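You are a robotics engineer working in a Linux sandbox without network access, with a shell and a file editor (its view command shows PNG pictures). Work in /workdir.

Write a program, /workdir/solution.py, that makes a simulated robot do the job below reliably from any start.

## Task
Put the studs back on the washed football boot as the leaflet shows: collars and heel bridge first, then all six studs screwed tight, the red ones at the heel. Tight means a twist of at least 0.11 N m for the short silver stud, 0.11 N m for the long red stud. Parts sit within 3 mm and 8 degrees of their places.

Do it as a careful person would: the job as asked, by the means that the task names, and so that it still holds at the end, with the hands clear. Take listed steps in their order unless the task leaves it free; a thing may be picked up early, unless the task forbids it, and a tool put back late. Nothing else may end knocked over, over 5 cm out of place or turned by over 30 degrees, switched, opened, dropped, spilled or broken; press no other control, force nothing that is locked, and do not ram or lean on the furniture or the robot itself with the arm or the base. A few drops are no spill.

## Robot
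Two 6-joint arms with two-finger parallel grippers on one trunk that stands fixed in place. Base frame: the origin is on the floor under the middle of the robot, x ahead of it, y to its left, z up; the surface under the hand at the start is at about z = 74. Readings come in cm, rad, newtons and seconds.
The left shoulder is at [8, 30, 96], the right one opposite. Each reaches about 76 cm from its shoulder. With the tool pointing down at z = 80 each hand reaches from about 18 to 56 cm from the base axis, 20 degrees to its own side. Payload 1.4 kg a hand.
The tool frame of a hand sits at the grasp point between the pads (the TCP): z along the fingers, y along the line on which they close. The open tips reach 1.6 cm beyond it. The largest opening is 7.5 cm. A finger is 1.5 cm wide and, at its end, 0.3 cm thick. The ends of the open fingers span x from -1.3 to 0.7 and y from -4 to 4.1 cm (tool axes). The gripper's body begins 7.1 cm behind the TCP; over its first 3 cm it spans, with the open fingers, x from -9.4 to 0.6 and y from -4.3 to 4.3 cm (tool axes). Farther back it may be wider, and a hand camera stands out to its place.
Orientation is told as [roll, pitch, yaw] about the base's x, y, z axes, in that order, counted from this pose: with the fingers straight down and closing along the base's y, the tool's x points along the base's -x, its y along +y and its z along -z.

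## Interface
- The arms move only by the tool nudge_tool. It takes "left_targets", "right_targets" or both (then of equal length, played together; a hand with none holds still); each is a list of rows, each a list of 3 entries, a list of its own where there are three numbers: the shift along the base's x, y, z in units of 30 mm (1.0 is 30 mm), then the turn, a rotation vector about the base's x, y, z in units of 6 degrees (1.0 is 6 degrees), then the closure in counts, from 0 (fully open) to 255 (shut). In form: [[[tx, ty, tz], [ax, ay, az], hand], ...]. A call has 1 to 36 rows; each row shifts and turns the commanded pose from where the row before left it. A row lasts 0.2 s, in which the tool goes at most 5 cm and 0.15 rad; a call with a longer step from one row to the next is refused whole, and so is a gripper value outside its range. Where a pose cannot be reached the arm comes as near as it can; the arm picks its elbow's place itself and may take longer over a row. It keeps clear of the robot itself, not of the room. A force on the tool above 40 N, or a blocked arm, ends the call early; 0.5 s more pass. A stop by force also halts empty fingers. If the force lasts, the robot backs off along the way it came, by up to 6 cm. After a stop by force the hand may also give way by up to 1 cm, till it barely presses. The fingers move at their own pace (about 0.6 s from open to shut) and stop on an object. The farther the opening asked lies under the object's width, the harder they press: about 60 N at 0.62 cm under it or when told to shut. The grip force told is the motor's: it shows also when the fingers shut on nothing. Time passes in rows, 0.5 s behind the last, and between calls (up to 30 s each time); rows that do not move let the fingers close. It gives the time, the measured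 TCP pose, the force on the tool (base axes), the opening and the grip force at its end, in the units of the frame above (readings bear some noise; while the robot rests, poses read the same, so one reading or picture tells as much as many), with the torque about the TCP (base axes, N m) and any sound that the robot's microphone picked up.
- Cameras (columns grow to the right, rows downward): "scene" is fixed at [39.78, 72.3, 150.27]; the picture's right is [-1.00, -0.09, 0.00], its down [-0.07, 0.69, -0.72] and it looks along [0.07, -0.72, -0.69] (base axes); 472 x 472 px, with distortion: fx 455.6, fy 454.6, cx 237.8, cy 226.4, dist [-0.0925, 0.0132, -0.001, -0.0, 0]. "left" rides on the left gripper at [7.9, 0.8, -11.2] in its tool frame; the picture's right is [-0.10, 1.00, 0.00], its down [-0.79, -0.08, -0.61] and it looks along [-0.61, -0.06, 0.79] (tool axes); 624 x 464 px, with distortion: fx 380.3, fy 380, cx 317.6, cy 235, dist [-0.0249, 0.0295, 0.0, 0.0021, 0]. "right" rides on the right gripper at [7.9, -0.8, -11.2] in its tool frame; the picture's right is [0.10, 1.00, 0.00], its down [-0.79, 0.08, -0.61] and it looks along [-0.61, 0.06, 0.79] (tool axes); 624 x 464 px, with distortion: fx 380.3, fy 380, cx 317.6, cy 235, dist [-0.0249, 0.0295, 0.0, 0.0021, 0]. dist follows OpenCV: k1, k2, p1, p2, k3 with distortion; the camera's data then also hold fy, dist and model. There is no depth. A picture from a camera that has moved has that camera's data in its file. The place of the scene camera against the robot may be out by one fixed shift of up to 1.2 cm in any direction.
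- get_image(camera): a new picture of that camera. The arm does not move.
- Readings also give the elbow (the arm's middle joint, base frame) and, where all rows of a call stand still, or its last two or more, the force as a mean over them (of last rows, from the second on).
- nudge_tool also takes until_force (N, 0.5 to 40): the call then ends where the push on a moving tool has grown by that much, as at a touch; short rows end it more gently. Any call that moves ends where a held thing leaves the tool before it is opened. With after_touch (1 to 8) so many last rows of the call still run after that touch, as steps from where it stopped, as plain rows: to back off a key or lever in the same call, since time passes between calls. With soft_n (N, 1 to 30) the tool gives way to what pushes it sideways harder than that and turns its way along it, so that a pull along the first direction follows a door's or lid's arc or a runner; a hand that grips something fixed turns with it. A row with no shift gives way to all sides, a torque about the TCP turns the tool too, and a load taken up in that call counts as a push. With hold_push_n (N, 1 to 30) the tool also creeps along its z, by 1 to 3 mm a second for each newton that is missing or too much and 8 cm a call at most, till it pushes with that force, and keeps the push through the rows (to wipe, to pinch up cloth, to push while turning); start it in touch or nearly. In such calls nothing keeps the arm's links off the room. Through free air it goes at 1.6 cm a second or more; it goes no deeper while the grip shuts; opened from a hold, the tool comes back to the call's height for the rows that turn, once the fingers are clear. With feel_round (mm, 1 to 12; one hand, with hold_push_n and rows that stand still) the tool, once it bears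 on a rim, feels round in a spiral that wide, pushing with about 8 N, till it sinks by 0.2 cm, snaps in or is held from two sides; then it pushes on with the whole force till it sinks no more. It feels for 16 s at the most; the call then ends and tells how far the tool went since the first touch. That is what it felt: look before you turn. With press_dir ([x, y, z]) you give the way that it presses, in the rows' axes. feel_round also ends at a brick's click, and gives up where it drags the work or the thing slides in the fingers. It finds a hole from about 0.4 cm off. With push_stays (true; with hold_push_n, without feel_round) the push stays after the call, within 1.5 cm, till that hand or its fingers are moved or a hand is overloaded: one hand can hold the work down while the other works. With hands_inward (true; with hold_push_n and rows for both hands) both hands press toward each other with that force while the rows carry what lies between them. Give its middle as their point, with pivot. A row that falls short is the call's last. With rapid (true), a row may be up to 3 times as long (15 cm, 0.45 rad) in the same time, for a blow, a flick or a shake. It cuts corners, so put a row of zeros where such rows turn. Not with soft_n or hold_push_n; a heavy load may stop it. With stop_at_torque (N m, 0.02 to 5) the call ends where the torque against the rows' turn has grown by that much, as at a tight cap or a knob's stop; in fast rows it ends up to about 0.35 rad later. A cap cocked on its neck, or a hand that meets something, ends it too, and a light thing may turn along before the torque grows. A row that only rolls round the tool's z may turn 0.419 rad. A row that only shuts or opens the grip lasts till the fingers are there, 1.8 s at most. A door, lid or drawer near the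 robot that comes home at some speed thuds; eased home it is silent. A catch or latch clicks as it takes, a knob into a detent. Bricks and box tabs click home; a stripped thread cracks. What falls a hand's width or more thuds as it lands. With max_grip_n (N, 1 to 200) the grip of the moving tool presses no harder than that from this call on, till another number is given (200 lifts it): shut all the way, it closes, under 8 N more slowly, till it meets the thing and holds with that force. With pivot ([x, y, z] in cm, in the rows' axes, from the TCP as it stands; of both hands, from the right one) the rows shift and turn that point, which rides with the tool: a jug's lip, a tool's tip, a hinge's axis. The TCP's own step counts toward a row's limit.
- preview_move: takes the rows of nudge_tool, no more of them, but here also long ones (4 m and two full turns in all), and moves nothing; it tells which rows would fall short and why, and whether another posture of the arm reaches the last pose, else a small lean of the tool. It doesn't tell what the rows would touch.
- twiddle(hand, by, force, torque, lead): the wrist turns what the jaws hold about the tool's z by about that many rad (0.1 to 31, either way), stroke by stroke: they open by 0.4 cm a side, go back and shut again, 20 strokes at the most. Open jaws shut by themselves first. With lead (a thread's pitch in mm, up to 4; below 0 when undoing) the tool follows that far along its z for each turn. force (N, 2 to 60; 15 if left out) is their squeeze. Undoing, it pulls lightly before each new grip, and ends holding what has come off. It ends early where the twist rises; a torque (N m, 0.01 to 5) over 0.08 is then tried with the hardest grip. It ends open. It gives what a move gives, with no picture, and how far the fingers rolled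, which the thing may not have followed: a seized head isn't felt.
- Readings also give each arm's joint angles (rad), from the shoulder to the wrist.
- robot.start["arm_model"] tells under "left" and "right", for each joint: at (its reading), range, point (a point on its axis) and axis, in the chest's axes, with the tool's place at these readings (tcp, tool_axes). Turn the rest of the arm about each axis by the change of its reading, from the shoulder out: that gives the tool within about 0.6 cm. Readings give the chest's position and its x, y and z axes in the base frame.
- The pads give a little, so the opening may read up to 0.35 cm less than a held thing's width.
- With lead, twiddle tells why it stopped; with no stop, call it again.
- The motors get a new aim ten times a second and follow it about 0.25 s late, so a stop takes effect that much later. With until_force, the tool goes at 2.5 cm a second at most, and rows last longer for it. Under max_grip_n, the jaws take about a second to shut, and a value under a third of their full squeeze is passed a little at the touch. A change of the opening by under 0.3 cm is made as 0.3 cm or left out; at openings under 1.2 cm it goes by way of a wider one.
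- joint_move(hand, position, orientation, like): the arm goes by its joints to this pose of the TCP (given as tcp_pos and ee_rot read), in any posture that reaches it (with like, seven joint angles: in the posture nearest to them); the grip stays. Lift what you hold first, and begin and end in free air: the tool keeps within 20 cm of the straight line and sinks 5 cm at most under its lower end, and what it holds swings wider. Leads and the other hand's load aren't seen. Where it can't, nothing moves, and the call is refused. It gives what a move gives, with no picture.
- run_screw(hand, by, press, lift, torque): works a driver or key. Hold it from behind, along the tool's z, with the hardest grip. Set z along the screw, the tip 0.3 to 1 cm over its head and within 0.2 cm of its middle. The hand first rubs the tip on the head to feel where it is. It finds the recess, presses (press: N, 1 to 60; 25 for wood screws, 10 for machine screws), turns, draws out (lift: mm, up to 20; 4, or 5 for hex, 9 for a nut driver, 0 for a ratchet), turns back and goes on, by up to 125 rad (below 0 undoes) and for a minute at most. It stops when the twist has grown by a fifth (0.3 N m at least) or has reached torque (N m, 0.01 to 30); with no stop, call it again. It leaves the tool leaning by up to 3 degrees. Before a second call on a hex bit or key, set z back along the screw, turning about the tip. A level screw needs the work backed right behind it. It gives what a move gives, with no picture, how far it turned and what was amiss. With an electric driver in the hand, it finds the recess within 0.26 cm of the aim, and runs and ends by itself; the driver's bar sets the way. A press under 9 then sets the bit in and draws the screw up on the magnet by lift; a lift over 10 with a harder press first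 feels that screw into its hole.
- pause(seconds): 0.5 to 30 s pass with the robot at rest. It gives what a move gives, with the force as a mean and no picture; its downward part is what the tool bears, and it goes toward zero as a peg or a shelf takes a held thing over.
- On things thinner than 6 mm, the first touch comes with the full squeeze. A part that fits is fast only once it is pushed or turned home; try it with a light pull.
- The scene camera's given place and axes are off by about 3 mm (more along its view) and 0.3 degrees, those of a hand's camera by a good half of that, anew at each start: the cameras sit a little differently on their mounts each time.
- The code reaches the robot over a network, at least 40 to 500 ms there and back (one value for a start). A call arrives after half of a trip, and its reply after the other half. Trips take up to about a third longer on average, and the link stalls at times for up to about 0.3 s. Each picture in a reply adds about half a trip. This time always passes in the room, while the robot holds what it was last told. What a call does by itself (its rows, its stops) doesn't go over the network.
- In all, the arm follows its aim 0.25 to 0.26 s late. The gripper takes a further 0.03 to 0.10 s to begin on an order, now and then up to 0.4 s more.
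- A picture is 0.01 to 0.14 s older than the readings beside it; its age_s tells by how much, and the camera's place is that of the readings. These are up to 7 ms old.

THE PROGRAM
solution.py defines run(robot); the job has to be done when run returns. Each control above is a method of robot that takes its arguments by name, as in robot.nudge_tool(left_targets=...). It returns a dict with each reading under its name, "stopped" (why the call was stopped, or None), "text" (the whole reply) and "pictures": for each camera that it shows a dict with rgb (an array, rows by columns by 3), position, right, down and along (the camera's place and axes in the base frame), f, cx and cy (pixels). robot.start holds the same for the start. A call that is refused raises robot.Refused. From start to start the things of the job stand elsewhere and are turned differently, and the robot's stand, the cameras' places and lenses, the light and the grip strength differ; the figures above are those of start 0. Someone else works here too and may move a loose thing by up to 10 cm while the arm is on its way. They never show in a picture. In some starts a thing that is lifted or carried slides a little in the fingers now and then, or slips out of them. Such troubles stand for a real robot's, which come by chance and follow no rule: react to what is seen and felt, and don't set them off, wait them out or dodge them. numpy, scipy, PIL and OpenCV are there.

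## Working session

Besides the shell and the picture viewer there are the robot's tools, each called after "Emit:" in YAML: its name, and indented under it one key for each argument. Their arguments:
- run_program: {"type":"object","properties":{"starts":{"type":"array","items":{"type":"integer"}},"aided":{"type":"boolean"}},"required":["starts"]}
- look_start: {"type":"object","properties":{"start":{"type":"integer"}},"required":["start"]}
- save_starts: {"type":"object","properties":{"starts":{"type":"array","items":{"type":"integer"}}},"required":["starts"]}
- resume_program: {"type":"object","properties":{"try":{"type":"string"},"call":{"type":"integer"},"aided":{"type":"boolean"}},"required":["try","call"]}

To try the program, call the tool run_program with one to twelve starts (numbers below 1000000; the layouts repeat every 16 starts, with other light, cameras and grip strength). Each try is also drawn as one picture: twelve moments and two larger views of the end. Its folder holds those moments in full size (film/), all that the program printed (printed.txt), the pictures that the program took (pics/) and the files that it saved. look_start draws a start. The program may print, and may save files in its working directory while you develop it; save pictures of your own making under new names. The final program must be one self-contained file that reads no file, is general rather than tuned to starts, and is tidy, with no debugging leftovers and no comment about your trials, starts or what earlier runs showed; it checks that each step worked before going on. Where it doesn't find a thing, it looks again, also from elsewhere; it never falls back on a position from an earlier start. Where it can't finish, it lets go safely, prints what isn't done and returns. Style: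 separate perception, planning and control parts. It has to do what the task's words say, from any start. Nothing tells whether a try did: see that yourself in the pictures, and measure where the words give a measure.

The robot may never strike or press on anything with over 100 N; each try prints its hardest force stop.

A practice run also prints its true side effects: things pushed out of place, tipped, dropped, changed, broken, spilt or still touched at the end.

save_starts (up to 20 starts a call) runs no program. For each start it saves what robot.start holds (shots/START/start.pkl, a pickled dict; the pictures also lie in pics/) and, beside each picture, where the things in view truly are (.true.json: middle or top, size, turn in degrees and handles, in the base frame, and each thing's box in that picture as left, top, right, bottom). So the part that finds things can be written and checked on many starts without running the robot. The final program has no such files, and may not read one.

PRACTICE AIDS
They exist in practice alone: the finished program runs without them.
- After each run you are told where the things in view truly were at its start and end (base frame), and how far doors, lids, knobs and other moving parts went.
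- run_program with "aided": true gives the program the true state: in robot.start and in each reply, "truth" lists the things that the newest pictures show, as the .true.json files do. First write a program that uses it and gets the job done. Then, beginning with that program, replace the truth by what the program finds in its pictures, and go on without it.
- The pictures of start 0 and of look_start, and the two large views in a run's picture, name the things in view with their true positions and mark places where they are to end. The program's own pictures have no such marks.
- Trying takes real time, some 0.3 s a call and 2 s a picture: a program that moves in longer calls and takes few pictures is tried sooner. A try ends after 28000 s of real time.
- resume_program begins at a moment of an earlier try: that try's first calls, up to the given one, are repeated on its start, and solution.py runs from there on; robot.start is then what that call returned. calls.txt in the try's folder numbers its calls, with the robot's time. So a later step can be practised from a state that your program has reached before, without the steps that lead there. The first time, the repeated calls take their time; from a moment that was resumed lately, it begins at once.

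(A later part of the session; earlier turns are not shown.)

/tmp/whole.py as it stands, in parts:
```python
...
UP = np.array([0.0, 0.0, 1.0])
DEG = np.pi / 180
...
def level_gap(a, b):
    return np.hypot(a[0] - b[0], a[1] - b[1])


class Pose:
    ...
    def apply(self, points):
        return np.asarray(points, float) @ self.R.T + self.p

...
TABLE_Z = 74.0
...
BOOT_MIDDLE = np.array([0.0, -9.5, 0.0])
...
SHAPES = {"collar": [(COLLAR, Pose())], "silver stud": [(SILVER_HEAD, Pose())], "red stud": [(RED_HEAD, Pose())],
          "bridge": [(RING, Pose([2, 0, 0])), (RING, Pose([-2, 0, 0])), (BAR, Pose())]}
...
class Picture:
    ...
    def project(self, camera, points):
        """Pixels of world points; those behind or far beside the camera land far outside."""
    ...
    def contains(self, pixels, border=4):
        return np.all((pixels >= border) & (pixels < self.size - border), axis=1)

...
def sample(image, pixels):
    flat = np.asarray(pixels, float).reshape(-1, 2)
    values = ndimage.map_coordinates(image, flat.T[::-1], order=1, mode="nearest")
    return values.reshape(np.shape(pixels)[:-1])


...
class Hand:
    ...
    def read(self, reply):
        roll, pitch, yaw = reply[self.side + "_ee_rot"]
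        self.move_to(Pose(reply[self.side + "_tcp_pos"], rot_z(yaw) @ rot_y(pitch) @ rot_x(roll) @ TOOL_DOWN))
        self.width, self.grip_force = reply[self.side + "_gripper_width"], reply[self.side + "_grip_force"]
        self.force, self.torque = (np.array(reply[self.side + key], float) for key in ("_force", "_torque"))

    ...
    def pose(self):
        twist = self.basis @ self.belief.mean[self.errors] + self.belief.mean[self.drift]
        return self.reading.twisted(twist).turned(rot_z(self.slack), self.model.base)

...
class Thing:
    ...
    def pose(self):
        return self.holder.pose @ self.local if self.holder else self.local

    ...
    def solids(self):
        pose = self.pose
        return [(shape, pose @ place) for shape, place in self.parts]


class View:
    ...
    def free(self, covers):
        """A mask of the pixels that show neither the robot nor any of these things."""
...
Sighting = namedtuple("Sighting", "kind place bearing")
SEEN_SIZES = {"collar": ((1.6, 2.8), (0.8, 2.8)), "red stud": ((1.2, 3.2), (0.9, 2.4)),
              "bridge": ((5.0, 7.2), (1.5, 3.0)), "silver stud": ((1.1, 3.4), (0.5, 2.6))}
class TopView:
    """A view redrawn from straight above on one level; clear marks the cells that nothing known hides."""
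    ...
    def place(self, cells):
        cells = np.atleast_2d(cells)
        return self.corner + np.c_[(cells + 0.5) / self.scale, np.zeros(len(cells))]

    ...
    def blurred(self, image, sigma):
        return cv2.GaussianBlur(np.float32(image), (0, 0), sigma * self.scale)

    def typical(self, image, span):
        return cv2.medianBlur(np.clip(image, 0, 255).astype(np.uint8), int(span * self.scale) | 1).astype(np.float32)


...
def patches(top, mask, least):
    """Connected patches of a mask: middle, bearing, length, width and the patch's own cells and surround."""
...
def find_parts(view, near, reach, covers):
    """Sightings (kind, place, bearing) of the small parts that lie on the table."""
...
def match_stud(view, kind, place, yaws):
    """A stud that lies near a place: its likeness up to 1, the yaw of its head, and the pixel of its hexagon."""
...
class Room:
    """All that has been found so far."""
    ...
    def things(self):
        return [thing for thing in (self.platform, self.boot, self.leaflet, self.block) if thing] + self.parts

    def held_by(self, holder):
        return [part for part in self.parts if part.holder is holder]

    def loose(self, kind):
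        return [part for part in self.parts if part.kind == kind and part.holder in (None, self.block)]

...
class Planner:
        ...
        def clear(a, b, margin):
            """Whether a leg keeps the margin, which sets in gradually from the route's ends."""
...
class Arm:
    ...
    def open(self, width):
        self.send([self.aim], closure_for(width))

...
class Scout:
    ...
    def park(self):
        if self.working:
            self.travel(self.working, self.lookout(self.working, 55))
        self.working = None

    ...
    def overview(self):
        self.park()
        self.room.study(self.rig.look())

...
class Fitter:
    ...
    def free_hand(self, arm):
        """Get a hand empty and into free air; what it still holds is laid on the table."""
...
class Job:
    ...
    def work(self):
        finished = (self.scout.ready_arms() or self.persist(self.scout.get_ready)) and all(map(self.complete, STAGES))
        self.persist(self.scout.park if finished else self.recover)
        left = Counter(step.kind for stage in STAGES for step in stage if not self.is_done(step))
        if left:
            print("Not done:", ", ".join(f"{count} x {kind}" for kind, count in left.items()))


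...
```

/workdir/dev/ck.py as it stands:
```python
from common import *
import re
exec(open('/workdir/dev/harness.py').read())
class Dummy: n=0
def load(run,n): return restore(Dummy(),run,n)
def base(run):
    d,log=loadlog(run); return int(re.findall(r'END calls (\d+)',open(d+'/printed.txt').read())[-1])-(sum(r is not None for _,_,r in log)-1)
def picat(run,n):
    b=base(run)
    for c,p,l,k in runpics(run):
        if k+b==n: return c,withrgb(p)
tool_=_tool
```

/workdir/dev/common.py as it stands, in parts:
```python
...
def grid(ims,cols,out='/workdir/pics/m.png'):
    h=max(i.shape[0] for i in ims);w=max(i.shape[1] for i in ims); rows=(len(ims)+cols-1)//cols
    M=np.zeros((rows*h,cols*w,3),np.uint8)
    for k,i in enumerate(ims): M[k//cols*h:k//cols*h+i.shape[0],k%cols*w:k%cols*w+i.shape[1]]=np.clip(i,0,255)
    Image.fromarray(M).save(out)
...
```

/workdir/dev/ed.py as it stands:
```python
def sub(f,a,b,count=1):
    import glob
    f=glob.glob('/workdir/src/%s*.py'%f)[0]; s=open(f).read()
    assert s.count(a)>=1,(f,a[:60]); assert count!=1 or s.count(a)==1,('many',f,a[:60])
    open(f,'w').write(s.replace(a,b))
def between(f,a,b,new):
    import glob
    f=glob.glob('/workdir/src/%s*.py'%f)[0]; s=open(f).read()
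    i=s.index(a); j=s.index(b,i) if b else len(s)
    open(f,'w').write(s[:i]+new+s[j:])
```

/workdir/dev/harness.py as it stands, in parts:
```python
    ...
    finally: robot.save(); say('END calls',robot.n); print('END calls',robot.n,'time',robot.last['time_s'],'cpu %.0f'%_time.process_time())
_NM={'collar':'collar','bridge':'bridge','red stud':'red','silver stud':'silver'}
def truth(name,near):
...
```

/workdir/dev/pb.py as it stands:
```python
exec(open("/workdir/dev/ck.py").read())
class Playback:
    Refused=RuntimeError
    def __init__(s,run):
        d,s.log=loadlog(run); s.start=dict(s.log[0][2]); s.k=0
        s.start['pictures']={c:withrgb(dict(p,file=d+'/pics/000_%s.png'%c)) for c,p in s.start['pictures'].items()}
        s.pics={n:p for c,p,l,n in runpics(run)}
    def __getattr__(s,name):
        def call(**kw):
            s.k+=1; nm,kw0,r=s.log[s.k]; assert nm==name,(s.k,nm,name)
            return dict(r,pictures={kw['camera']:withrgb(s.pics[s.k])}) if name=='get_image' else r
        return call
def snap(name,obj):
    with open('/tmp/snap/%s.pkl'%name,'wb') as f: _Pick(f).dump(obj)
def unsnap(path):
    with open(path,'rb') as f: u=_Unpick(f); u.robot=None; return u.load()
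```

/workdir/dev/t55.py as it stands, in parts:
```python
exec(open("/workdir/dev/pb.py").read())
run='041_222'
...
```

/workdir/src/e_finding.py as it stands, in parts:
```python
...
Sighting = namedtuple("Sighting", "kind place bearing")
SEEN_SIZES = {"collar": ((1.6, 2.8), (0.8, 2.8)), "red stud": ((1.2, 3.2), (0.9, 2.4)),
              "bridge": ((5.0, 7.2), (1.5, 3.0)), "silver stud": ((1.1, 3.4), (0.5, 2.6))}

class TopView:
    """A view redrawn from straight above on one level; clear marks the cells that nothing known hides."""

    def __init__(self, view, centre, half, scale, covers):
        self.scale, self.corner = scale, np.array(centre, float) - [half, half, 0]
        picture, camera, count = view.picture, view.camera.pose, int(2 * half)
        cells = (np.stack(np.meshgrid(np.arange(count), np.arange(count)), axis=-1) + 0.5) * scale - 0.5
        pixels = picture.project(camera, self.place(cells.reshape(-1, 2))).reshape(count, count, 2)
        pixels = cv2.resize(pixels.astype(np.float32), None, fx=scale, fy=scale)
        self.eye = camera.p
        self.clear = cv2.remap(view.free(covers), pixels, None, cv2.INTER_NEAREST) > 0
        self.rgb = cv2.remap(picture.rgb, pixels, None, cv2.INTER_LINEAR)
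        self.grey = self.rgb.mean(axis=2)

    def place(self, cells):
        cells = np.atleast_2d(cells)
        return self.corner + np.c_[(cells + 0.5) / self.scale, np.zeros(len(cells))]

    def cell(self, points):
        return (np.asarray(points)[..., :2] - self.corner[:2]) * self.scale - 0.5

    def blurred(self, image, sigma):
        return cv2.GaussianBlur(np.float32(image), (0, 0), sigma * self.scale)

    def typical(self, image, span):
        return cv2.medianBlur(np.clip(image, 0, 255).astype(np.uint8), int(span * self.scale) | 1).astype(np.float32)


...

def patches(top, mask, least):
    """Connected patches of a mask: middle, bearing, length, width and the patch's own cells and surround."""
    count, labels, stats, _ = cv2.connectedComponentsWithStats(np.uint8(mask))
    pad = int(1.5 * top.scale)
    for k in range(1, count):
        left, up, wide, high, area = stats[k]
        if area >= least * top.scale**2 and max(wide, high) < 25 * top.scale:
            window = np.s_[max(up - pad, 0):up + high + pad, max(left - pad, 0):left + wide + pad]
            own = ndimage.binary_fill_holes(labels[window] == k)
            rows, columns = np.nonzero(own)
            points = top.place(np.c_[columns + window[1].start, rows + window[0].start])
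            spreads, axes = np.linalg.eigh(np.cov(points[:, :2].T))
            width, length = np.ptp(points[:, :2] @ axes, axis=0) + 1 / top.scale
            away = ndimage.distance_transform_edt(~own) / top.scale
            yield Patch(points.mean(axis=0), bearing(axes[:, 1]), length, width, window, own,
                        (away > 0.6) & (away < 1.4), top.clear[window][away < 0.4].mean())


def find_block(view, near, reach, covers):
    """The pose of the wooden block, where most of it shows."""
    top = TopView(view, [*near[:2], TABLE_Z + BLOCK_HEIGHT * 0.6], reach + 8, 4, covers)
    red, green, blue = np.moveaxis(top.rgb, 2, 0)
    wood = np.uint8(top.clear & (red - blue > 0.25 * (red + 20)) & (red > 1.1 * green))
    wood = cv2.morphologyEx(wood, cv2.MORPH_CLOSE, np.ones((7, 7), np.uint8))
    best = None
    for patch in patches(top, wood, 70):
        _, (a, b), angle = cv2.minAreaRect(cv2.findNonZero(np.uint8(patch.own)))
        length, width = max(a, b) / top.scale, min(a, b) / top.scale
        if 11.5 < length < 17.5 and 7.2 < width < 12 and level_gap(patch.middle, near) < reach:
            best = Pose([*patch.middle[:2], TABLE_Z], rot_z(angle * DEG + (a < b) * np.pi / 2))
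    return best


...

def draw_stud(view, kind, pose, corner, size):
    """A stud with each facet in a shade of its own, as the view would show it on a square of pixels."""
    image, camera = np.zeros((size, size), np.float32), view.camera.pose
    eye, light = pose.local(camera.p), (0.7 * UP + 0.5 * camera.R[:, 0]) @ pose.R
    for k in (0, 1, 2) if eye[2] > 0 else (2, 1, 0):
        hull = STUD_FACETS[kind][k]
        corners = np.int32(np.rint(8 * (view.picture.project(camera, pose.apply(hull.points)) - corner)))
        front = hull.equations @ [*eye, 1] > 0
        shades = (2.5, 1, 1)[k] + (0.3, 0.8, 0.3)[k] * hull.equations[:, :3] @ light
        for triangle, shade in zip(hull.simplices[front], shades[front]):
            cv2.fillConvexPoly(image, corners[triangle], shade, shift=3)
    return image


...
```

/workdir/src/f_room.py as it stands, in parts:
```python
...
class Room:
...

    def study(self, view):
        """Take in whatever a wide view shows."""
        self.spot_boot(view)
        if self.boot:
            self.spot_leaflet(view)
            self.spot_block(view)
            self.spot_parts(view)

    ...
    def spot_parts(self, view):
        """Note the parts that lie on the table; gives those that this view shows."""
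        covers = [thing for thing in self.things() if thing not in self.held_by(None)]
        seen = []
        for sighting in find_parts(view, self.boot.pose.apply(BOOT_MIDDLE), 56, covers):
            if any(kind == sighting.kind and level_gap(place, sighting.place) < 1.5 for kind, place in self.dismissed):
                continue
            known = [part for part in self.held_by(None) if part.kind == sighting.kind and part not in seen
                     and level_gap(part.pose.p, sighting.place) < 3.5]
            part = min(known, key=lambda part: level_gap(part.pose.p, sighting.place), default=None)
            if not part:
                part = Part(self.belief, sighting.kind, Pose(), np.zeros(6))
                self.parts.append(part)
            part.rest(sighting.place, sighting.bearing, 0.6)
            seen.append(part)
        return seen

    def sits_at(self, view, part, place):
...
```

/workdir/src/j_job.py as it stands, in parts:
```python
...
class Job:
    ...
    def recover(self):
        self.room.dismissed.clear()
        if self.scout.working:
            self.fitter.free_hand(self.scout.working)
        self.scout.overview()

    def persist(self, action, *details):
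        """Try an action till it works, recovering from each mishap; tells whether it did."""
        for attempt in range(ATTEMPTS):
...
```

View /workdir/pics/m.png

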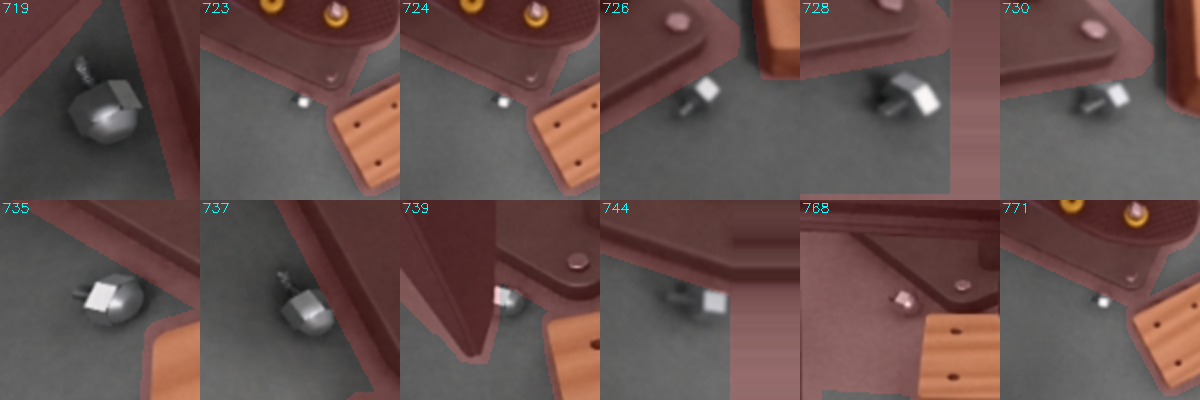

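```bash
cd /workdir/dev; mkdir -p /tmp/snap; cat > t56.py <<'E'
exec(open("/workdir/dev/pb.py").read())
from multiprocessing import Pool
import io,contextlib
def one(run):
    r=Playback(run); orig=Room.spot_parts
    def spy(room,v):
        tr=[t for t in r.log[r.k][2].get('truth') or []]
        v.picture.maps={}
        snap('v_%s_%04d'%(run,r.k),(v,tr))
        return orig(room,v)
    Room.spot_parts=spy
    try:
        with contextlib.redirect_stdout(io.StringIO()): Job(r).work()
    except Exception as e: print(run,r.k,repr(e)[:100])
    Room.spot_parts=orig
    return run,r.k
runs=[os.path.basename(d).replace('start','') for d in sorted(glob.glob('/workdir/runs/%s_*'%sys.argv[1]))]
print(Pool(8).map(one,runs,1))
E
df -h /tmp | tail -1; nproc; rm -f /tmp/snap/v_*; OMP_NUM_THREADS=1 python t56.py 041; ls /tmp/snap/v_* | wc -l; du -sh /tmp/snap
```

```text
/dev/vda        252G  7.6G   74G  10% /
2
[('041_208', 1149), ('041_209', 1095), ('041_210', 1066), ('041_211', 1046), ('041_212', 1106), ('041_213', 1106), ('041_214', 1070), ('041_215', 1129), ('041_217', 1070), ('041_218', 1102), ('041_221', 1103), ('041_222', 962)]
233
1.5G	/tmp/snap
```

```bash
cd /workdir/dev; cat > t57.py <<'E'
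exec(open("/workdir/dev/pb.py").read())
from multiprocessing import Pool
def cands(view, near, reach, covers):
    top = TopView(view, [*near[:2], TABLE_Z + 0.6], reach + 6, 6, covers)
    if not top.clear.any(): return []
    red, green, blue = np.moveaxis(top.rgb, 2, 0)
    table = np.median(top.grey[top.clear])
    ground = top.typical(np.where(top.clear, top.grey, table), 7)
    contrast = np.log((top.grey + 10) / (ground + 10)) * top.clear
    colourful = np.ptp(top.rgb, axis=2) > 0.25 * (top.grey + 20)
    bare = top.clear & ~colourful & (np.abs(contrast) < 0.15) & (np.abs(np.log((ground + 1) / table)) < 0.6)
    close = np.ones((5, 5), np.uint8)
    masks = {"collar": (green - blue > 0.3 * (green + 20)) & (green > 0.72 * red),
             "red stud": red - green > 0.4 * (red + 20),
             "bridge": (contrast > 0.17) & ~colourful,
             "silver stud": (np.abs(contrast) > 0.17) & ~colourful,
             "glint": (contrast > 0.2) & ~colourful}
    out=[]
    for kind, mask in masks.items():
        for patch in patches(top, cv2.morphologyEx(np.uint8(mask & top.clear), cv2.MORPH_CLOSE, close), 0.4 if kind!='glint' else 0.08):
            smear = 1.2 * level_gap(patch.middle, top.eye) / (top.eye[2] - TABLE_Z)
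            alone = bare[patch.window][patch.surround].sum() / max(top.clear[patch.window][patch.surround].sum(), 1)
            if level_gap(patch.middle, near) < reach and smear<2.6:
                out.append(dict(kind=kind,p=patch.middle,L=patch.length,W=patch.width,smear=smear,alone=alone,whole=patch.whole,glint=contrast[patch.window][patch.own].max(),
                     colour=colourful[patch.window][patch.surround&top.clear[patch.window]].sum()/max(top.clear[patch.window][patch.surround].sum(), 1),sur=top.clear[patch.window][patch.surround].mean()))
    return out
def one(f):
    v,tr=unsnap(f); room=v.room
    covers=[t for t in room.things() if t not in room.held_by(None)]
    C=cands(v,room.boot.pose.apply(BOOT_MIDDLE),56,covers); free=v.free(covers)
    T=[t for t in tr if t['centre'][2]<75.0 and any(k in t['name'] for k in ('collar','bridge','silver stud','red stud'))]
    for t in T:
        u=v.picture.project(v.camera.pose,t['centre']); t['free']=sample(free,u)[0]>0.9 and v.picture.contains(u)[0]
    for c in C:
        u=v.picture.project(v.camera.pose,c['p'])[0]; s=v.picture.focal[0]/np.linalg.norm(v.camera.pose.p-c['p'])
        rgb=v.picture.rgb.copy(); rgb[...,0]+=40*(free==0)
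        c['crop']=cv2.resize(cv2.getRectSubPix(np.clip(rgb,0,255).astype(np.uint8),(int(7*s)+2,)*2,tuple(u)),(90,90),interpolation=cv2.INTER_CUBIC)
        near=[t for t in T if level_gap(t['centre'],c['p'])<(4 if 'bridge' in t['name'] else 2.7)]
        c['is']=min(near,key=lambda t:level_gap(t['centre'],c['p']))['name'] if near else None
        if c['kind']=='glint' and c['L']<2.5+c['smear'] and c['alone']>0.2:
            c['match']=match_stud(v,'silver stud',c['p']*[1,1,0]+74.67*UP,np.arange(0,360,30)*DEG)[0]
    return os.path.basename(f)[6:-4],v.camera.holder is None,C,T
R=Pool(2).map(one,sorted(glob.glob('/tmp/snap/v_*.pkl')))
_pickle.dump(R,open('/tmp/t57.pkl','wb'))
E
time OMP_NUM_THREADS=1 python t57.py; cat > t58.py <<'E'
from common import *
R=pickle.load(open('/tmp/t57.pkl','rb'))
def ok(c,whole,alone):
    l,w=SEEN_SIZES[c['kind']]
    return l[0]<c['L']<l[1]+c['smear'] and w[0]<c['W']<w[1]+c['smear']/2 and (c['kind']!='silver stud' or c['glint']>.25) and c['whole']>whole and c['alone']>alone
for kind in SEEN_SIZES:
    n=sum(t['free'] and kind in t['name'] for r in R for t in r[3])
    for whole,alone in ((.97,.7),(.97,.35),(.85,.7),(.85,.5),(.7,.7),(.7,.5),(.7,.35),(.5,.35)):
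        A=[c for r in R for c in r[2] if c['kind']==kind and ok(c,whole,alone)]
        print(kind,n,whole,alone,'true',sum(bool(c['is']) and kind in c['is'] for c in A),'other',sum(bool(c['is']) and kind not in c['is'] for c in A),'false',sum(not c['is'] for c in A))
E
python t58.py
```

```text
collar 217 0.97 0.7 true 176 other 0 false 0
collar 217 0.97 0.35 true 179 other 0 false 0
collar 217 0.85 0.7 true 183 other 0 false 0
collar 217 0.85 0.5 true 190 other 0 false 0
collar 217 0.7 0.7 true 193 other 0 false 0
collar 217 0.7 0.5 true 201 other 0 false 0
collar 217 0.7 0.35 true 205 other 0 false 0
collar 217 0.5 0.35 true 205 other 0 false 0
red stud 0 0.97 0.7 true 0 other 0 false 0
red stud 0 0.97 0.35 true 0 other 0 false 4
red stud 0 0.85 0.7 true 0 other 0 false 0
red stud 0 0.85 0.5 true 0 other 0 false 2
red stud 0 0.7 0.7 true 0 other 0 false 0
red stud 0 0.7 0.5 true 0 other 0 false 2
red stud 0 0.7 0.35 true 0 other 0 false 4
red stud 0 0.5 0.35 true 0 other 0 false 4
bridge 97 0.97 0.7 true 65 other 0 false 0
bridge 97 0.97 0.35 true 70 other 0 false 6
bridge 97 0.85 0.7 true 69 other 0 false 1
bridge 97 0.85 0.5 true 77 other 0 false 5
bridge 97 0.7 0.7 true 74 other 0 false 45
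bridge 97 0.7 0.5 true 82 other 0 false 50
bridge 97 0.7 0.35 true 82 other 0 false 56
bridge 97 0.5 0.35 true 82 other 1 false 65
silver stud 59 0.97 0.7 true 13 other 0 false 1
silver stud 59 0.97 0.35 true 13 other 0 false 4
silver stud 59 0.85 0.7 true 20 other 4 false 1
silver stud 59 0.85 0.5 true 20 other 4 false 2
silver stud 59 0.7 0.7 true 45 other 6 false 10
silver stud 59 0.7 0.5 true 45 other 6 false 11
silver stud 59 0.7 0.35 true 45 other 6 false 13
silver stud 59 0.5 0.35 true 51 other 6 false 27
real	0m24.377s
user	0m44.419s
sys	0m1.243s
```

```bash
cd /workdir/dev; cat > t59.py <<'E'
exec(open('t58.py').read().split('for kind')[0])
ims=[]
def lab(c,r,t):
    im=np.ascontiguousarray(cv2.resize(c['crop'],(110,110))); cv2.putText(im,t,(1,10),0,.35,(0,255,255)); cv2.putText(im,r[0]+('s' if r[1] else ''),(1,106),0,.35,(255,255,0)); return im
for kind in ('silver stud','bridge'):
    A=[(c,r) for r in R for c in r[2] if c['kind']==kind and ok(c,.6,.5) and not (c['is'] and kind in c['is'])]
    seen=set()
    for c,r in A:
        key=(r[0][:3],r[1],round(c['p'][0]/3),round(c['p'][1]/3))
        if key not in seen: seen.add(key); ims.append(lab(c,r,'%s w%.2f a%.2f'%(kind[:2],c['whole'],c['alone'])))
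n=len(ims); ims+=[np.zeros((110,110,3))]*(-n%12)
for kind in ('silver stud','bridge','collar'):
  seen=set()
  for r in R:
    for t in r[3]:
        if t['free'] and kind in t['name']:
            C=[c for c in r[2] if c['kind']==kind and c['is']==t['name'] and level_gap(c['p'],t['centre'])<3]
            key=(r[0][:3],r[1],round(t['centre'][0]),round(t['centre'][1]))
            if C and not any(ok(c,.7,.5) for c in C) and (not r[1] or key not in seen):
                seen.add(key); c=max(C,key=lambda c:c['L']); ims.append(lab(c,r,'w%.2f a%.1f %.1fx%.1f'%(c['whole'],c['alone'],c['L'],c['W'])))
grid(ims,12)
E
python t59.py
```

```text
(no output)
```

View /workdir/pics/m.png

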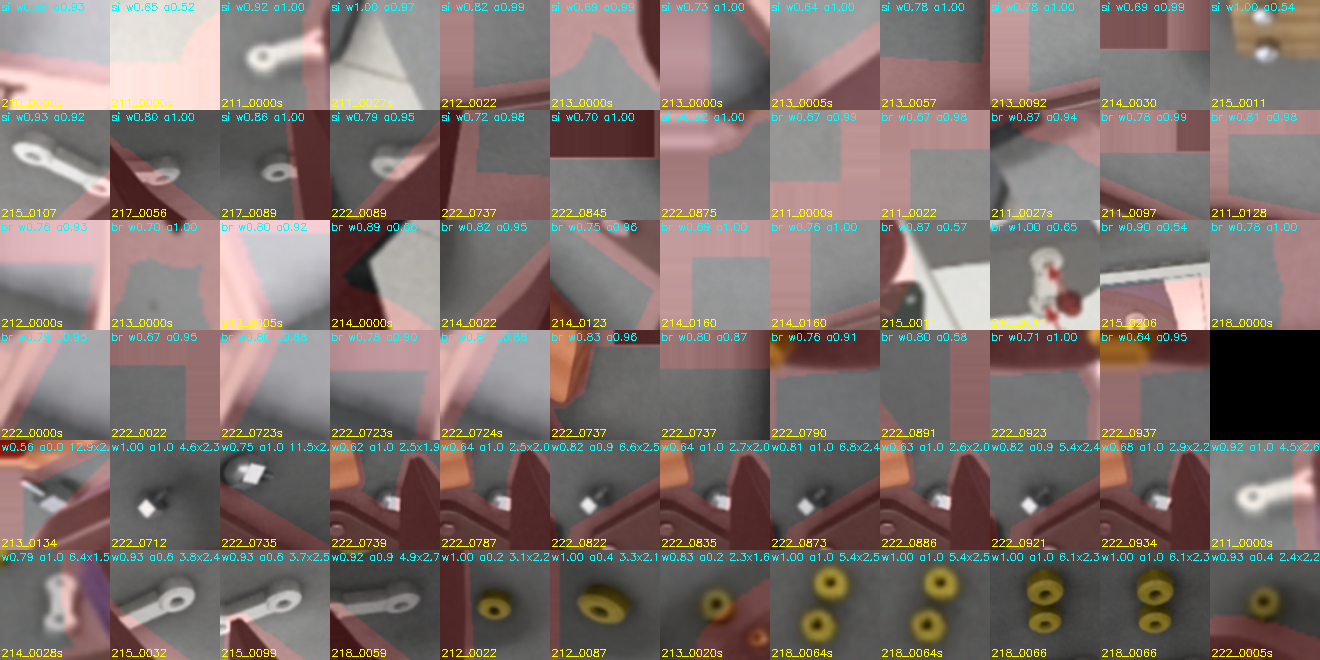

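```bash
cd /workdir/dev; python - <<'E'
s=open('t57.py').read()
s=s.replace("ground = top.typical(np.where(top.clear, top.grey, table), 7)","""around = (top.blurred(top.grey * top.clear, 2) + 1e-3 * table) / (top.blurred(top.clear, 2) + 1e-3)
    ground = top.typical(np.where(top.clear, top.grey, around), 7)""")
s=s.replace("cv2.morphologyEx(np.uint8(mask & top.clear), cv2.MORPH_CLOSE, close), 0.4 if","cv2.morphologyEx(np.uint8(mask & top.clear), cv2.MORPH_CLOSE, close) if kind!='collar' else mask&top.clear, 0.4 if")
open('t57.py','w').write(s)
E
OMP_NUM_THREADS=1 python t57.py; python t58.py; cat > t60.py <<'E'
exec(open('t59.py').read().split('for kind in')[0])
A=[(c,r) for r in R for c in r[2] if 'match' in c and c['glint']>.25 and c['whole']>.6 and c['alone']>.5]
for name,f in (('true',lambda c:c['is'] and 'silver' in c['is']),('other',lambda c:c['is'] and 'silver' not in c['is']),('false',lambda c:not c['is'])):
    B=[(c,r) for c,r in A if f(c)]
    print(name,len(B),*[(k,np.percentile([c[k] for c,r in B],[0,10,50,90,100])) for k in ('match','glint','L','W','alone','whole')],sep='\n  ')
    seen=set()
    for c,r in sorted(B,key=lambda x:-x[0]['glint']):
        key=(r[0][:3],r[1],round(c['p'][0]/3),round(c['p'][1]/3),r[0] if name=='true' and not r[1] and int(r[0][4:])<770 else 0)
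        if key not in seen and len(seen)<48: seen.add(key); ims.append(lab(c,r,'m%.2f g%.2f %.1f a%.1f'%(c['match'],c['glint'],c['L'],c['alone'])))
    ims+=[np.zeros((110,110,3))]*(-len(ims)%12)
grid(ims,12)
E
python t60.py
```

```text
collar 217 0.97 0.7 true 182 other 0 false 0
collar 217 0.97 0.35 true 182 other 0 false 0
collar 217 0.85 0.7 true 195 other 0 false 0
collar 217 0.85 0.5 true 196 other 0 false 0
collar 217 0.7 0.7 true 210 other 0 false 0
collar 217 0.7 0.5 true 212 other 0 false 0
collar 217 0.7 0.35 true 212 other 0 false 0
collar 217 0.5 0.35 true 212 other 0 false 0
red stud 0 0.97 0.7 true 0 other 0 false 1
red stud 0 0.97 0.35 true 0 other 0 false 4
red stud 0 0.85 0.7 true 0 other 0 false 1
red stud 0 0.85 0.5 true 0 other 0 false 2
red stud 0 0.7 0.7 true 0 other 0 false 1
red stud 0 0.7 0.5 true 0 other 0 false 2
red stud 0 0.7 0.35 true 0 other 0 false 4
red stud 0 0.5 0.35 true 0 other 0 false 4
bridge 97 0.97 0.7 true 70 other 0 false 0
bridge 97 0.97 0.35 true 70 other 0 false 8
bridge 97 0.85 0.7 true 76 other 0 false 1
bridge 97 0.85 0.5 true 77 other 0 false 3
bridge 97 0.7 0.7 true 80 other 0 false 3
bridge 97 0.7 0.5 true 81 other 0 false 5
bridge 97 0.7 0.35 true 81 other 0 false 13
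bridge 97 0.5 0.35 true 81 other 0 false 13
silver stud 59 0.97 0.7 true 13 other 0 false 3
silver stud 59 0.97 0.35 true 13 other 0 false 6
silver stud 59 0.85 0.7 true 35 other 3 false 3
silver stud 59 0.85 0.5 true 35 other 3 false 4
silver stud 59 0.7 0.7 true 58 other 6 false 7
silver stud 59 0.7 0.5 true 58 other 6 false 8
silver stud 59 0.7 0.35 true 58 other 6 false 10
silver stud 59 0.5 0.35 true 65 other 6 false 15
true
  51
  ('match', array([0.24, 0.29, 0.36, 0.45, 0.47]))
  ('glint', array([0.31, 0.37, 0.83, 0.9 , 0.98]))
  ('L', array([0.69, 0.91, 1.5 , 1.83, 2.7 ]))
  ('W', array([0.39, 0.7 , 1.19, 1.36, 1.44]))
  ('alone', array([0.51, 0.55, 0.74, 0.89, 0.9 ]))
  ('whole', array([0.64, 0.84, 0.93, 1.  , 1.  ]))
other
  10
  ('match', array([0.33, 0.34, 0.38, 0.47, 0.5 ]))
  ('glint', array([0.51, 0.55, 0.57, 0.64, 0.64]))
  ('L', array([2.07, 2.32, 2.72, 3.69, 3.84]))
  ('W', array([0.87, 1.14, 1.78, 2.52, 2.73]))
  ('alone', array([0.62, 0.62, 0.72, 0.93, 0.96]))
  ('whole', array([0.7 , 0.74, 0.86, 0.93, 0.93]))
false
  30
  ('match', array([0.23, 0.26, 0.34, 0.41, 0.42]))
  ('glint', array([0.25, 0.25, 0.28, 0.39, 0.66]))
  ('L', array([1.5 , 1.93, 2.9 , 3.32, 4.71]))
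  ('W', array([0.38, 0.55, 1.28, 1.66, 1.75]))
  ('alone', array([0.5 , 0.54, 0.76, 0.96, 0.99]))
  ('whole', array([0.63, 0.68, 1.  , 1.  , 1.  ]))
```

View /workdir/pics/m.png

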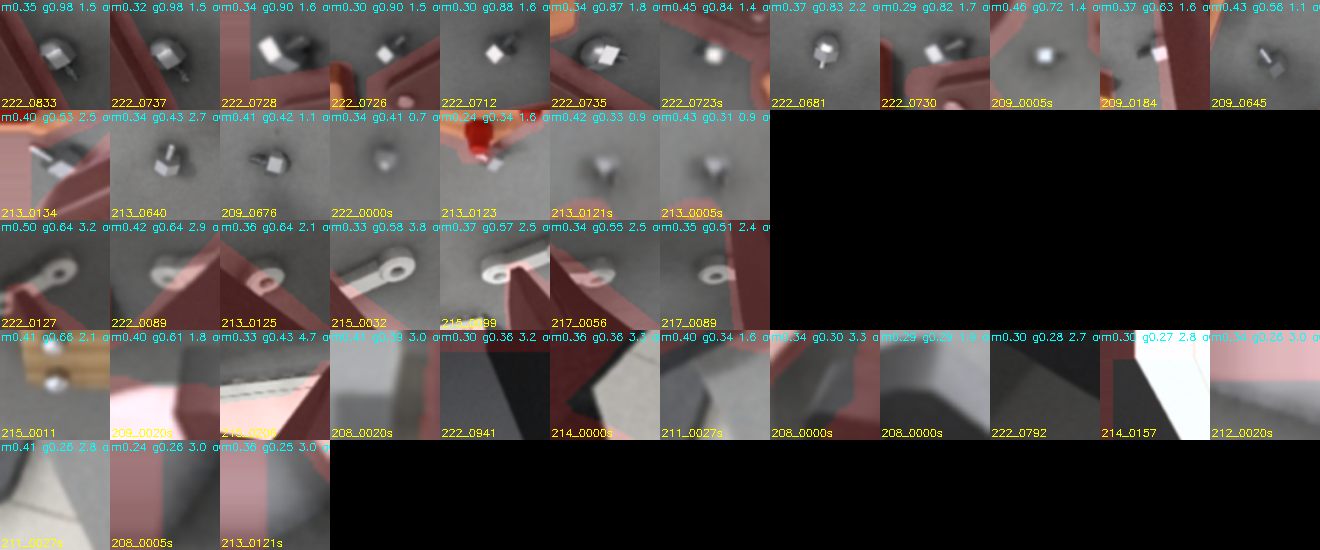

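```bash
cd /workdir/dev; SRC=/tmp/src_031 OMP_NUM_THREADS=1 python t56.py 031 2>&1 | tail -3; python - <<'E'
s=open('t57.py').read()
s=s.replace("v,tr=unsnap(f); room=v.room","x=unsnap(f); v,tr=x[0],x[-1]; room=v.room")
s=s.replace("os.path.basename(f)[6:-4]","(os.path.basename(f)[6:-4].rjust(8,'0') if '/tmp' in f else f.split('/')[-2][-3:]+f[-9:-4])")
s=s.replace("sorted(glob.glob('/tmp/snap/v_*.pkl'))","sorted(glob.glob('/tmp/snap/v_*.pkl'))+sorted(glob.glob('/workdir/runs/040*/snap_*.pkl'))")
s=s.replace("if c['kind']=='glint' and c['L']","if 0 and c['kind']=='glint' and c['L']")
s=s.replace("covers=[t for t in room.things() if t not in room.held_by(None)]","covers=[t for t in room.things() if t not in room.held_by(None)]\n    if '/runs' in f: tr=tr+[dict(name=p.kind,centre=p.pose.p) for p in room.held_by(None) if 'stud' not in p.kind]")
open('t57.py','w').write(s)
E
OMP_NUM_THREADS=1 python t57.py; cat > t61.py <<'E'
exec(open('t59.py').read().split('for kind in')[0])
def found(r,t,f): return any(f(c) and c['is']==t['name'] for c in r[2])
old=lambda c:c['kind']=='silver stud' and ok(c,.97,.7)
T=[(r,t) for r in R for t in r[3] if t['free'] and 'silver' in t['name']]
print(len(R),'views',len(T),'studs; old',sum(found(r,t,old) for r,t in T),'false',sum(old(c) and not(c['is'] and 'silver' in c['is']) for r in R for c in r[2]))
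for g,L,k,W,whole,alone in ((.3,1.9,0,1.5,.7,.5),(.3,1.9,0,1.5,.7,.35),(.3,1.5,.5,1.5,.7,.5),(.3,1.9,.5,1.5,.7,.5),(.3,1.9,1,1.5,.7,.5),(.35,1.9,1,1.5,.7,.5),(.3,2.4,1,1.5,.8,.5),(.3,1.9,1,1.5,.8,.4),(.3,1.3,1,1.5,.8,.4)):
    new=lambda c:c['kind']=='glint' and c['glint']>g and .5<c['L']<L+k*c['smear'] and .3<c['W']<W+k*c['smear']/2 and c['whole']>whole and c['alone']>alone
    F=[(c,r) for r in R for c in r[2] if new(c) and not(c['is'] and 'silver' in c['is'])]
    print(g,L,k,W,whole,alone,'new',sum(found(r,t,new) for r,t in T),'both',sum(found(r,t,lambda c:new(c) or old(c)) for r,t in T),'other',sum(bool(c['is']) for c,r in F),'false',sum(not c['is'] for c,r in F))
    if (L,k,alone)==(1.9,0,.35): ims=[lab(c,r,'g%.2f %.1f a%.1f w%.1f'%(c['glint'],c['L'],c['alone'],c['whole'])) for c,r in F][:24]
ims+=[np.zeros((110,110,3))]*(12-len(ims)%12)
ims+=[lab(c,r,'g%.2f %.1f a%.1f w%.1f'%(c['glint'],c['L'],c['alone'],c['whole'])) for r in R for c in r[2] if old(c) and not(c['is'] and 'silver' in c['is'])][:24]
grid(ims,12)
E
python t61.py
```

```text
[('031_106', 1099), ('031_107', 1145), ('031_108', 1053), ('031_109', 1100), ('031_111', 1111), ('031_113', 1146), ('031_126', 1103), ('031_97', 1136)]
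509 views 268 studs; old 126 false 17
0.3 1.9 0 1.5 0.7 0.5 new 170 both 200 other 0 false 8
0.3 1.9 0 1.5 0.7 0.35 new 188 both 218 other 0 false 10
0.3 1.5 0.5 1.5 0.7 0.5 new 179 both 206 other 4 false 7
0.3 1.9 0.5 1.5 0.7 0.5 new 197 both 208 other 7 false 10
0.3 1.9 1 1.5 0.7 0.5 new 206 both 210 other 10 false 15
0.35 1.9 1 1.5 0.7 0.5 new 198 both 209 other 10 false 7
0.3 2.4 1 1.5 0.8 0.5 new 205 both 209 other 6 false 19
0.3 1.9 1 1.5 0.8 0.4 new 219 both 223 other 4 false 18
0.3 1.3 1 1.5 0.8 0.4 new 206 both 219 other 4 false 11
```

View /workdir/pics/m.png

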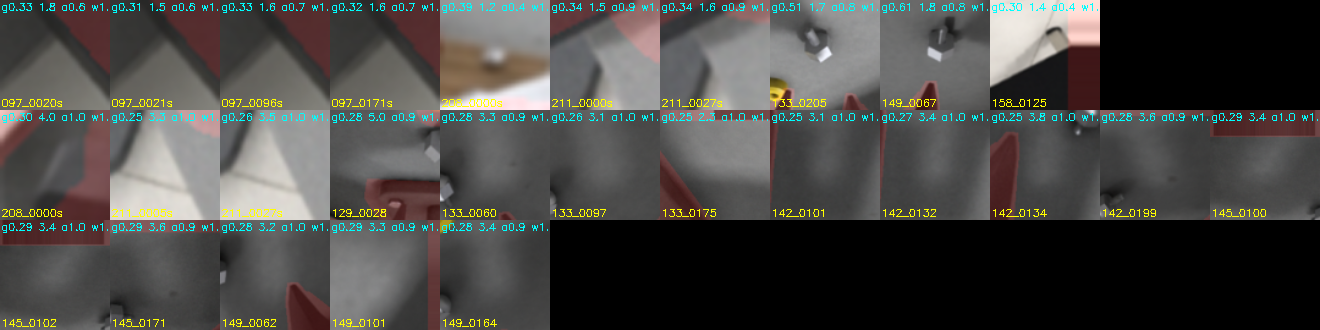

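```bash
cd /workdir/dev; cat > /tmp/e.py <<'E'
from ed import *
between('e','SEEN_SIZES = ','class TopView','''Cue = namedtuple("Cue", "kind lengths widths brightness whole alone")
CUES = {"yellow": Cue("collar", (1.6, 2.8), (0.8, 2.8), -9, 0.7, 0.35),
        "red": Cue("red stud", (1.2, 3.2), (0.9, 2.4), -9, 0.7, 0.7),
        "white": Cue("bridge", (5.0, 7.2), (1.5, 3.0), 0, 0.7, 0.6),
        "light and shade": Cue("silver stud", (1.1, 3.4), (0.5, 2.6), 0.3, 0.97, 0.7),
        "glint": Cue("silver stud", (0.5, 1.4), (0.3, 1.5), 0.35, 0.8, 0.4)}


''')
between('e','''    table = np.median(top.grey[top.clear])''','def draw_stud','''    table = np.median(top.grey[top.clear])
    around = (top.blurred(top.grey * top.clear, 2) + 1e-3 * table) / (top.blurred(top.clear, 2) + 1e-3)
    ground = top.typical(np.where(top.clear, top.grey, around), 7)
    contrast = np.log((top.grey + 10) / (ground + 10)) * top.clear
    colourful = np.ptp(top.rgb, axis=2) > 0.25 * (top.grey + 20)
    bare = top.clear & ~colourful & (np.abs(contrast) < 0.15) & (np.abs(np.log((ground + 1) / table)) < 0.6)
    masks = {"yellow": top.clear & (green - blue > 0.3 * (green + 20)) & (green > 0.72 * red),
             "red": top.clear & (red - green > 0.4 * (red + 20)),
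             "white": closed((contrast > 0.17) & ~colourful, 5),
             "light and shade": closed((np.abs(contrast) > 0.17) & ~colourful, 5),
             "glint": closed((contrast > 0.2) & ~colourful, 5)}
    sightings = []
    for name, cue in CUES.items():
        for patch in patches(top, masks[name], 0.6 * cue.lengths[0] * cue.widths[0]):
            smear = 1.2 * level_gap(patch.middle, top.eye) / (top.eye[2] - TABLE_Z)
            fits = (cue.lengths[0] < patch.length < cue.lengths[1] + smear and cue.widths[0] < patch.width < cue.widths[1] + smear / 2
                    and contrast[patch.window][patch.own].max() > cue.brightness)
            alone = bare[patch.window][patch.surround].sum() / max(top.clear[patch.window][patch.surround].sum(), 1)
            new = all(level_gap(patch.middle, other.place) > (3.2 if other.kind == "bridge" else 1.8) for other in sightings)
            if fits and new and patch.whole > cue.whole and alone > cue.alone and level_gap(patch.middle, near) < reach and smear < 2.6:
                sightings.append(Sighting(cue.kind, patch.middle * [1, 1, 0] + TABLE_Z * UP, patch.bearing))
    return sightings


''')
sub('e','''def patches(top, mask, least):''','''def closed(mask, size):
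    return cv2.morphologyEx(np.uint8(mask), cv2.MORPH_CLOSE, np.ones((size, size), np.uint8))


def patches(top, mask, least):''')
sub('e','''    wood = np.uint8(top.clear & (red - blue > 0.25 * (red + 20)) & (red > 1.1 * green))
    wood = cv2.morphologyEx(wood, cv2.MORPH_CLOSE, np.ones((7, 7), np.uint8))
''','''    wood = closed(top.clear & (red - blue > 0.25 * (red + 20)) & (red > 1.1 * green), 7)
''')
sub('f','''        seen = []
        for sighting in find_parts(view, self.boot.pose.apply(BOOT_MIDDLE), 56, covers):
            if any(kind == sighting.kind and level_gap(place, sighting.place) < 1.5 for kind, place in self.dismissed):
''','''        rings = [("silver stud", ring.p) for bridge in self.loose("bridge") for _, ring in bridge.solids()]
        seen = []
        for sighting in find_parts(view, self.boot.pose.apply(BOOT_MIDDLE), 56, covers):
            if any(kind == sighting.kind and level_gap(place, sighting.place) < 1.5 for kind, place in self.dismissed + rings):
''')
sub('f','''        """Note the parts that lie on the table; gives those that this view shows."""''','''        """Note the parts that lie on the table; what was dismissed, or may be a glint on the bridge, is left out."""''')
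sub('f','''            seen.append(part)
        return seen
''','''            seen.append(part)
''')
sub('f','''    def study(self, view):''','''    def forget_table(self):
        self.parts, self.dismissed = [part for part in self.parts if part.holder], []

    def study(self, view):''')
sub('j','''        self.room.dismissed.clear()
        if self.scout.working:
            self.fitter.free_hand(self.scout.working)
        self.scout.overview()
''','''        if self.scout.working:
            self.fitter.free_hand(self.scout.working)
        self.scout.park()
        self.room.forget_table()
        self.scout.overview()
''')
E
PYTHONPATH=. python /tmp/e.py; grep -n "spot_parts" ../src/*.py; cat > t62.py <<'E'
exec(open("/workdir/dev/pb.py").read())
from multiprocessing import Pool
def one(f):
    x=unsnap(f); v,tr=x[0],x[-1]; room=v.room
    covers=[t for t in room.things() if t not in room.held_by(None)]
    if '/runs' in f: tr=tr+[dict(name=p.kind,centre=p.pose.p) for p in room.held_by(None) if 'stud' not in p.kind]
    S=find_parts(v,room.boot.pose.apply(BOOT_MIDDLE),56,covers); free=v.free(covers); out=Counter()
    for kind in SHAPES:
        T=[t for t in tr if t['centre'][2]<75 and kind in t['name']]
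        for t in T:
            u=v.picture.project(v.camera.pose,t['centre'])
            if sample(free,u)[0]>0.9 and v.picture.contains(u)[0]:
                out[kind,'there']+=1; out[kind,'found']+=any(s.kind==kind and level_gap(s.place,t['centre'])<2.7 for s in S)
        for s in S:
            if s.kind==kind and not any(level_gap(s.place,t['centre'])<2.7 for t in T): out[kind,'false']+=1; print(f[-18:],kind,s.place[:2],room.boot.pose.p[:2],v.camera.holder is None)
    return out
print(sorted(sum(Pool(2).map(one,sorted(glob.glob('/tmp/snap/v_*.pkl'))+sorted(glob.glob('/workdir/runs/040*/snap_*.pkl'))),Counter()).items()))
E
OMP_NUM_THREADS=1 python t62.py; cat res.py
```

```text
../src/f_room.py:65:            self.spot_parts(view)
../src/f_room.py:118:    def spot_parts(self, view):
../src/i_skills.py:101:            self.room.spot_parts(view)
/v_031_97_0005.pkl bridge [38.45  0.54] [49.7  22.23] True
/v_031_97_0020.pkl bridge [37.95 -0.43] [48.9  21.82] True
/v_031_97_0021.pkl bridge [37.87 -0.71] [48.88 21.82] True
/v_031_97_0096.pkl bridge [37.8  -0.57] [48.76 21.86] True
/v_031_97_0171.pkl bridge [37.31 -0.94] [48.73 21.91] True
/v_031_97_0664.pkl bridge [37.86  1.5 ] [48.86 21.97] True
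/v_031_97_0677.pkl bridge [37.8   1.42] [48.84 21.98] True
v_041_208_0000.pkl silver stud [68.34 -7.38] [56.23  5.46] True
v_041_208_0020.pkl silver stud [ 19.79 -44.79] [55.88  6.72] True
v_041_208_0029.pkl silver stud [ 19.81 -44.89] [55.87  6.75] True
v_041_209_0022.pkl bridge [74.46 36.66] [48.63 21.44] False
v_041_211_0000.pkl bridge [27.53 -8.36] [ 50.89 -16.85] True
v_041_213_0023.pkl silver stud [60.61 17.56] [49.45  6.9 ] False
v_041_215_0011.pkl silver stud [ 46.35 -47.11] [50.02  1.21] False
v_041_215_0011.pkl silver stud [ 50.51 -44.84] [50.02  1.21] False
v_041_215_0011.pkl silver stud [80.01 -6.24] [50.02  1.21] False
v_041_215_0011.pkl red stud [94.55 -7.23] [50.02  1.21] False
v_041_215_0011.pkl bridge [74.56  3.12] [50.02  1.21] False
v_041_215_0099.pkl silver stud [62.4 12.6] [49.39  0.8 ] False
v_041_215_0102.pkl bridge [73.15 12.6 ] [49.37  0.79] False
v_041_215_0206.pkl bridge [65.36 -4.57] [49.4   0.78] False
t129/snap_0028.pkl bridge [52.66 -3.67] [49.24 21.69] False
t129/snap_0123.pkl silver stud [14.43 40.46] [49.12 21.63] False
t129/snap_0188.pkl collar [52.87 27.65] [48.93 21.6 ] False
t129/snap_0190.pkl collar [52.75 27.69] [48.94 21.58] False
t129/snap_0192.pkl collar [52.7  27.45] [48.94 21.58] False
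t133/snap_0095.pkl silver stud [60.12 17.06] [48.57  7.26] False
t149/snap_0067.pkl silver stud [ 27.92 -16.51] [48.5  6.8] False
t158/snap_0191.pkl collar [60.21 28.3 ] [49.75 22.63] False
v_031_111_0000.pkl bridge [ 46.35 -13.78] [50.49 15.39] True
v_041_217_0089.pkl silver stud [66.2  37.74] [54.51 17.16] False
t133/snap_0205.pkl silver stud [26.62 -1.33] [48.61  7.17] False
[(('bridge', 'false'), 14), (('bridge', 'found'), 133), (('bridge', 'there'), 164), (('collar', 'false'), 4), (('collar', 'found'), 397), (('collar', 'there'), 467), (('red stud', 'false'), 1), (('silver stud', 'false'), 13), (('silver stud', 'found'), 219), (('silver stud', 'there'), 268)]
def main(robot):
    trace(2); job=restore(robot,RUN,CALL)
    try: job.work()
    finally: checkpoint(job,'end')
```

```bash
cd /workdir/dev; cat > t63.py <<'E'
exec(open('t59.py').read().split('for kind in')[0])
A=[(c,r) for r in R for c in r[2] if c['kind']=='bridge' and ok(c,.7,.6)]
print('true glint',np.percentile([c['glint'] for c,r in A if c['is'] and 'bridge' in c['is']],[0,2,10,50]),'alone',np.percentile([c['alone'] for c,r in A if c['is'] and 'bridge' in c['is']],[0,2,10,50]))
F=[(c,r) for c,r in A if not(c['is'] and 'bridge' in c['is'])]+sorted([(c,r) for c,r in A if c['is'] and 'bridge' in c['is']],key=lambda x:x[0]['glint'])[:8]
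grid([lab(c,r,'g%.2f %.1f a%.1f w%.1f'%(c['glint'],c['L'],c['alone'],c['whole'])) for c,r in F],12)
E
python t63.py
```

```text
Traceback (most recent call last):
  File "/workdir/dev/t63.py", line 2, in <module>
    A=[(c,r) for r in R for c in r[2] if c['kind']=='bridge' and ok(c,.7,.6)]
                                                                 ~~^^^^^^^^^
  File "<string>", line 4, in ok
NameError: name 'SEEN_SIZES' is not defined
```

View /workdir/pics/m.png

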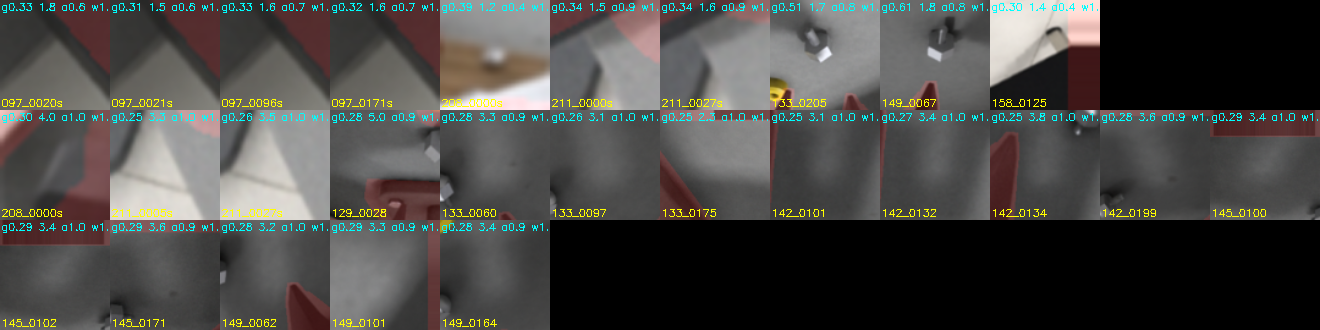

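```bash
cd /workdir/dev; sed -i '1a SEEN_SIZES={c.kind:(c.lengths,c.widths) for n,c in CUES.items() if n!="glint"}' t58.py; python t63.py
```

```text
true glint [0.5  0.54 0.59 0.65] alone [0.62 0.72 0.77 0.89]
```

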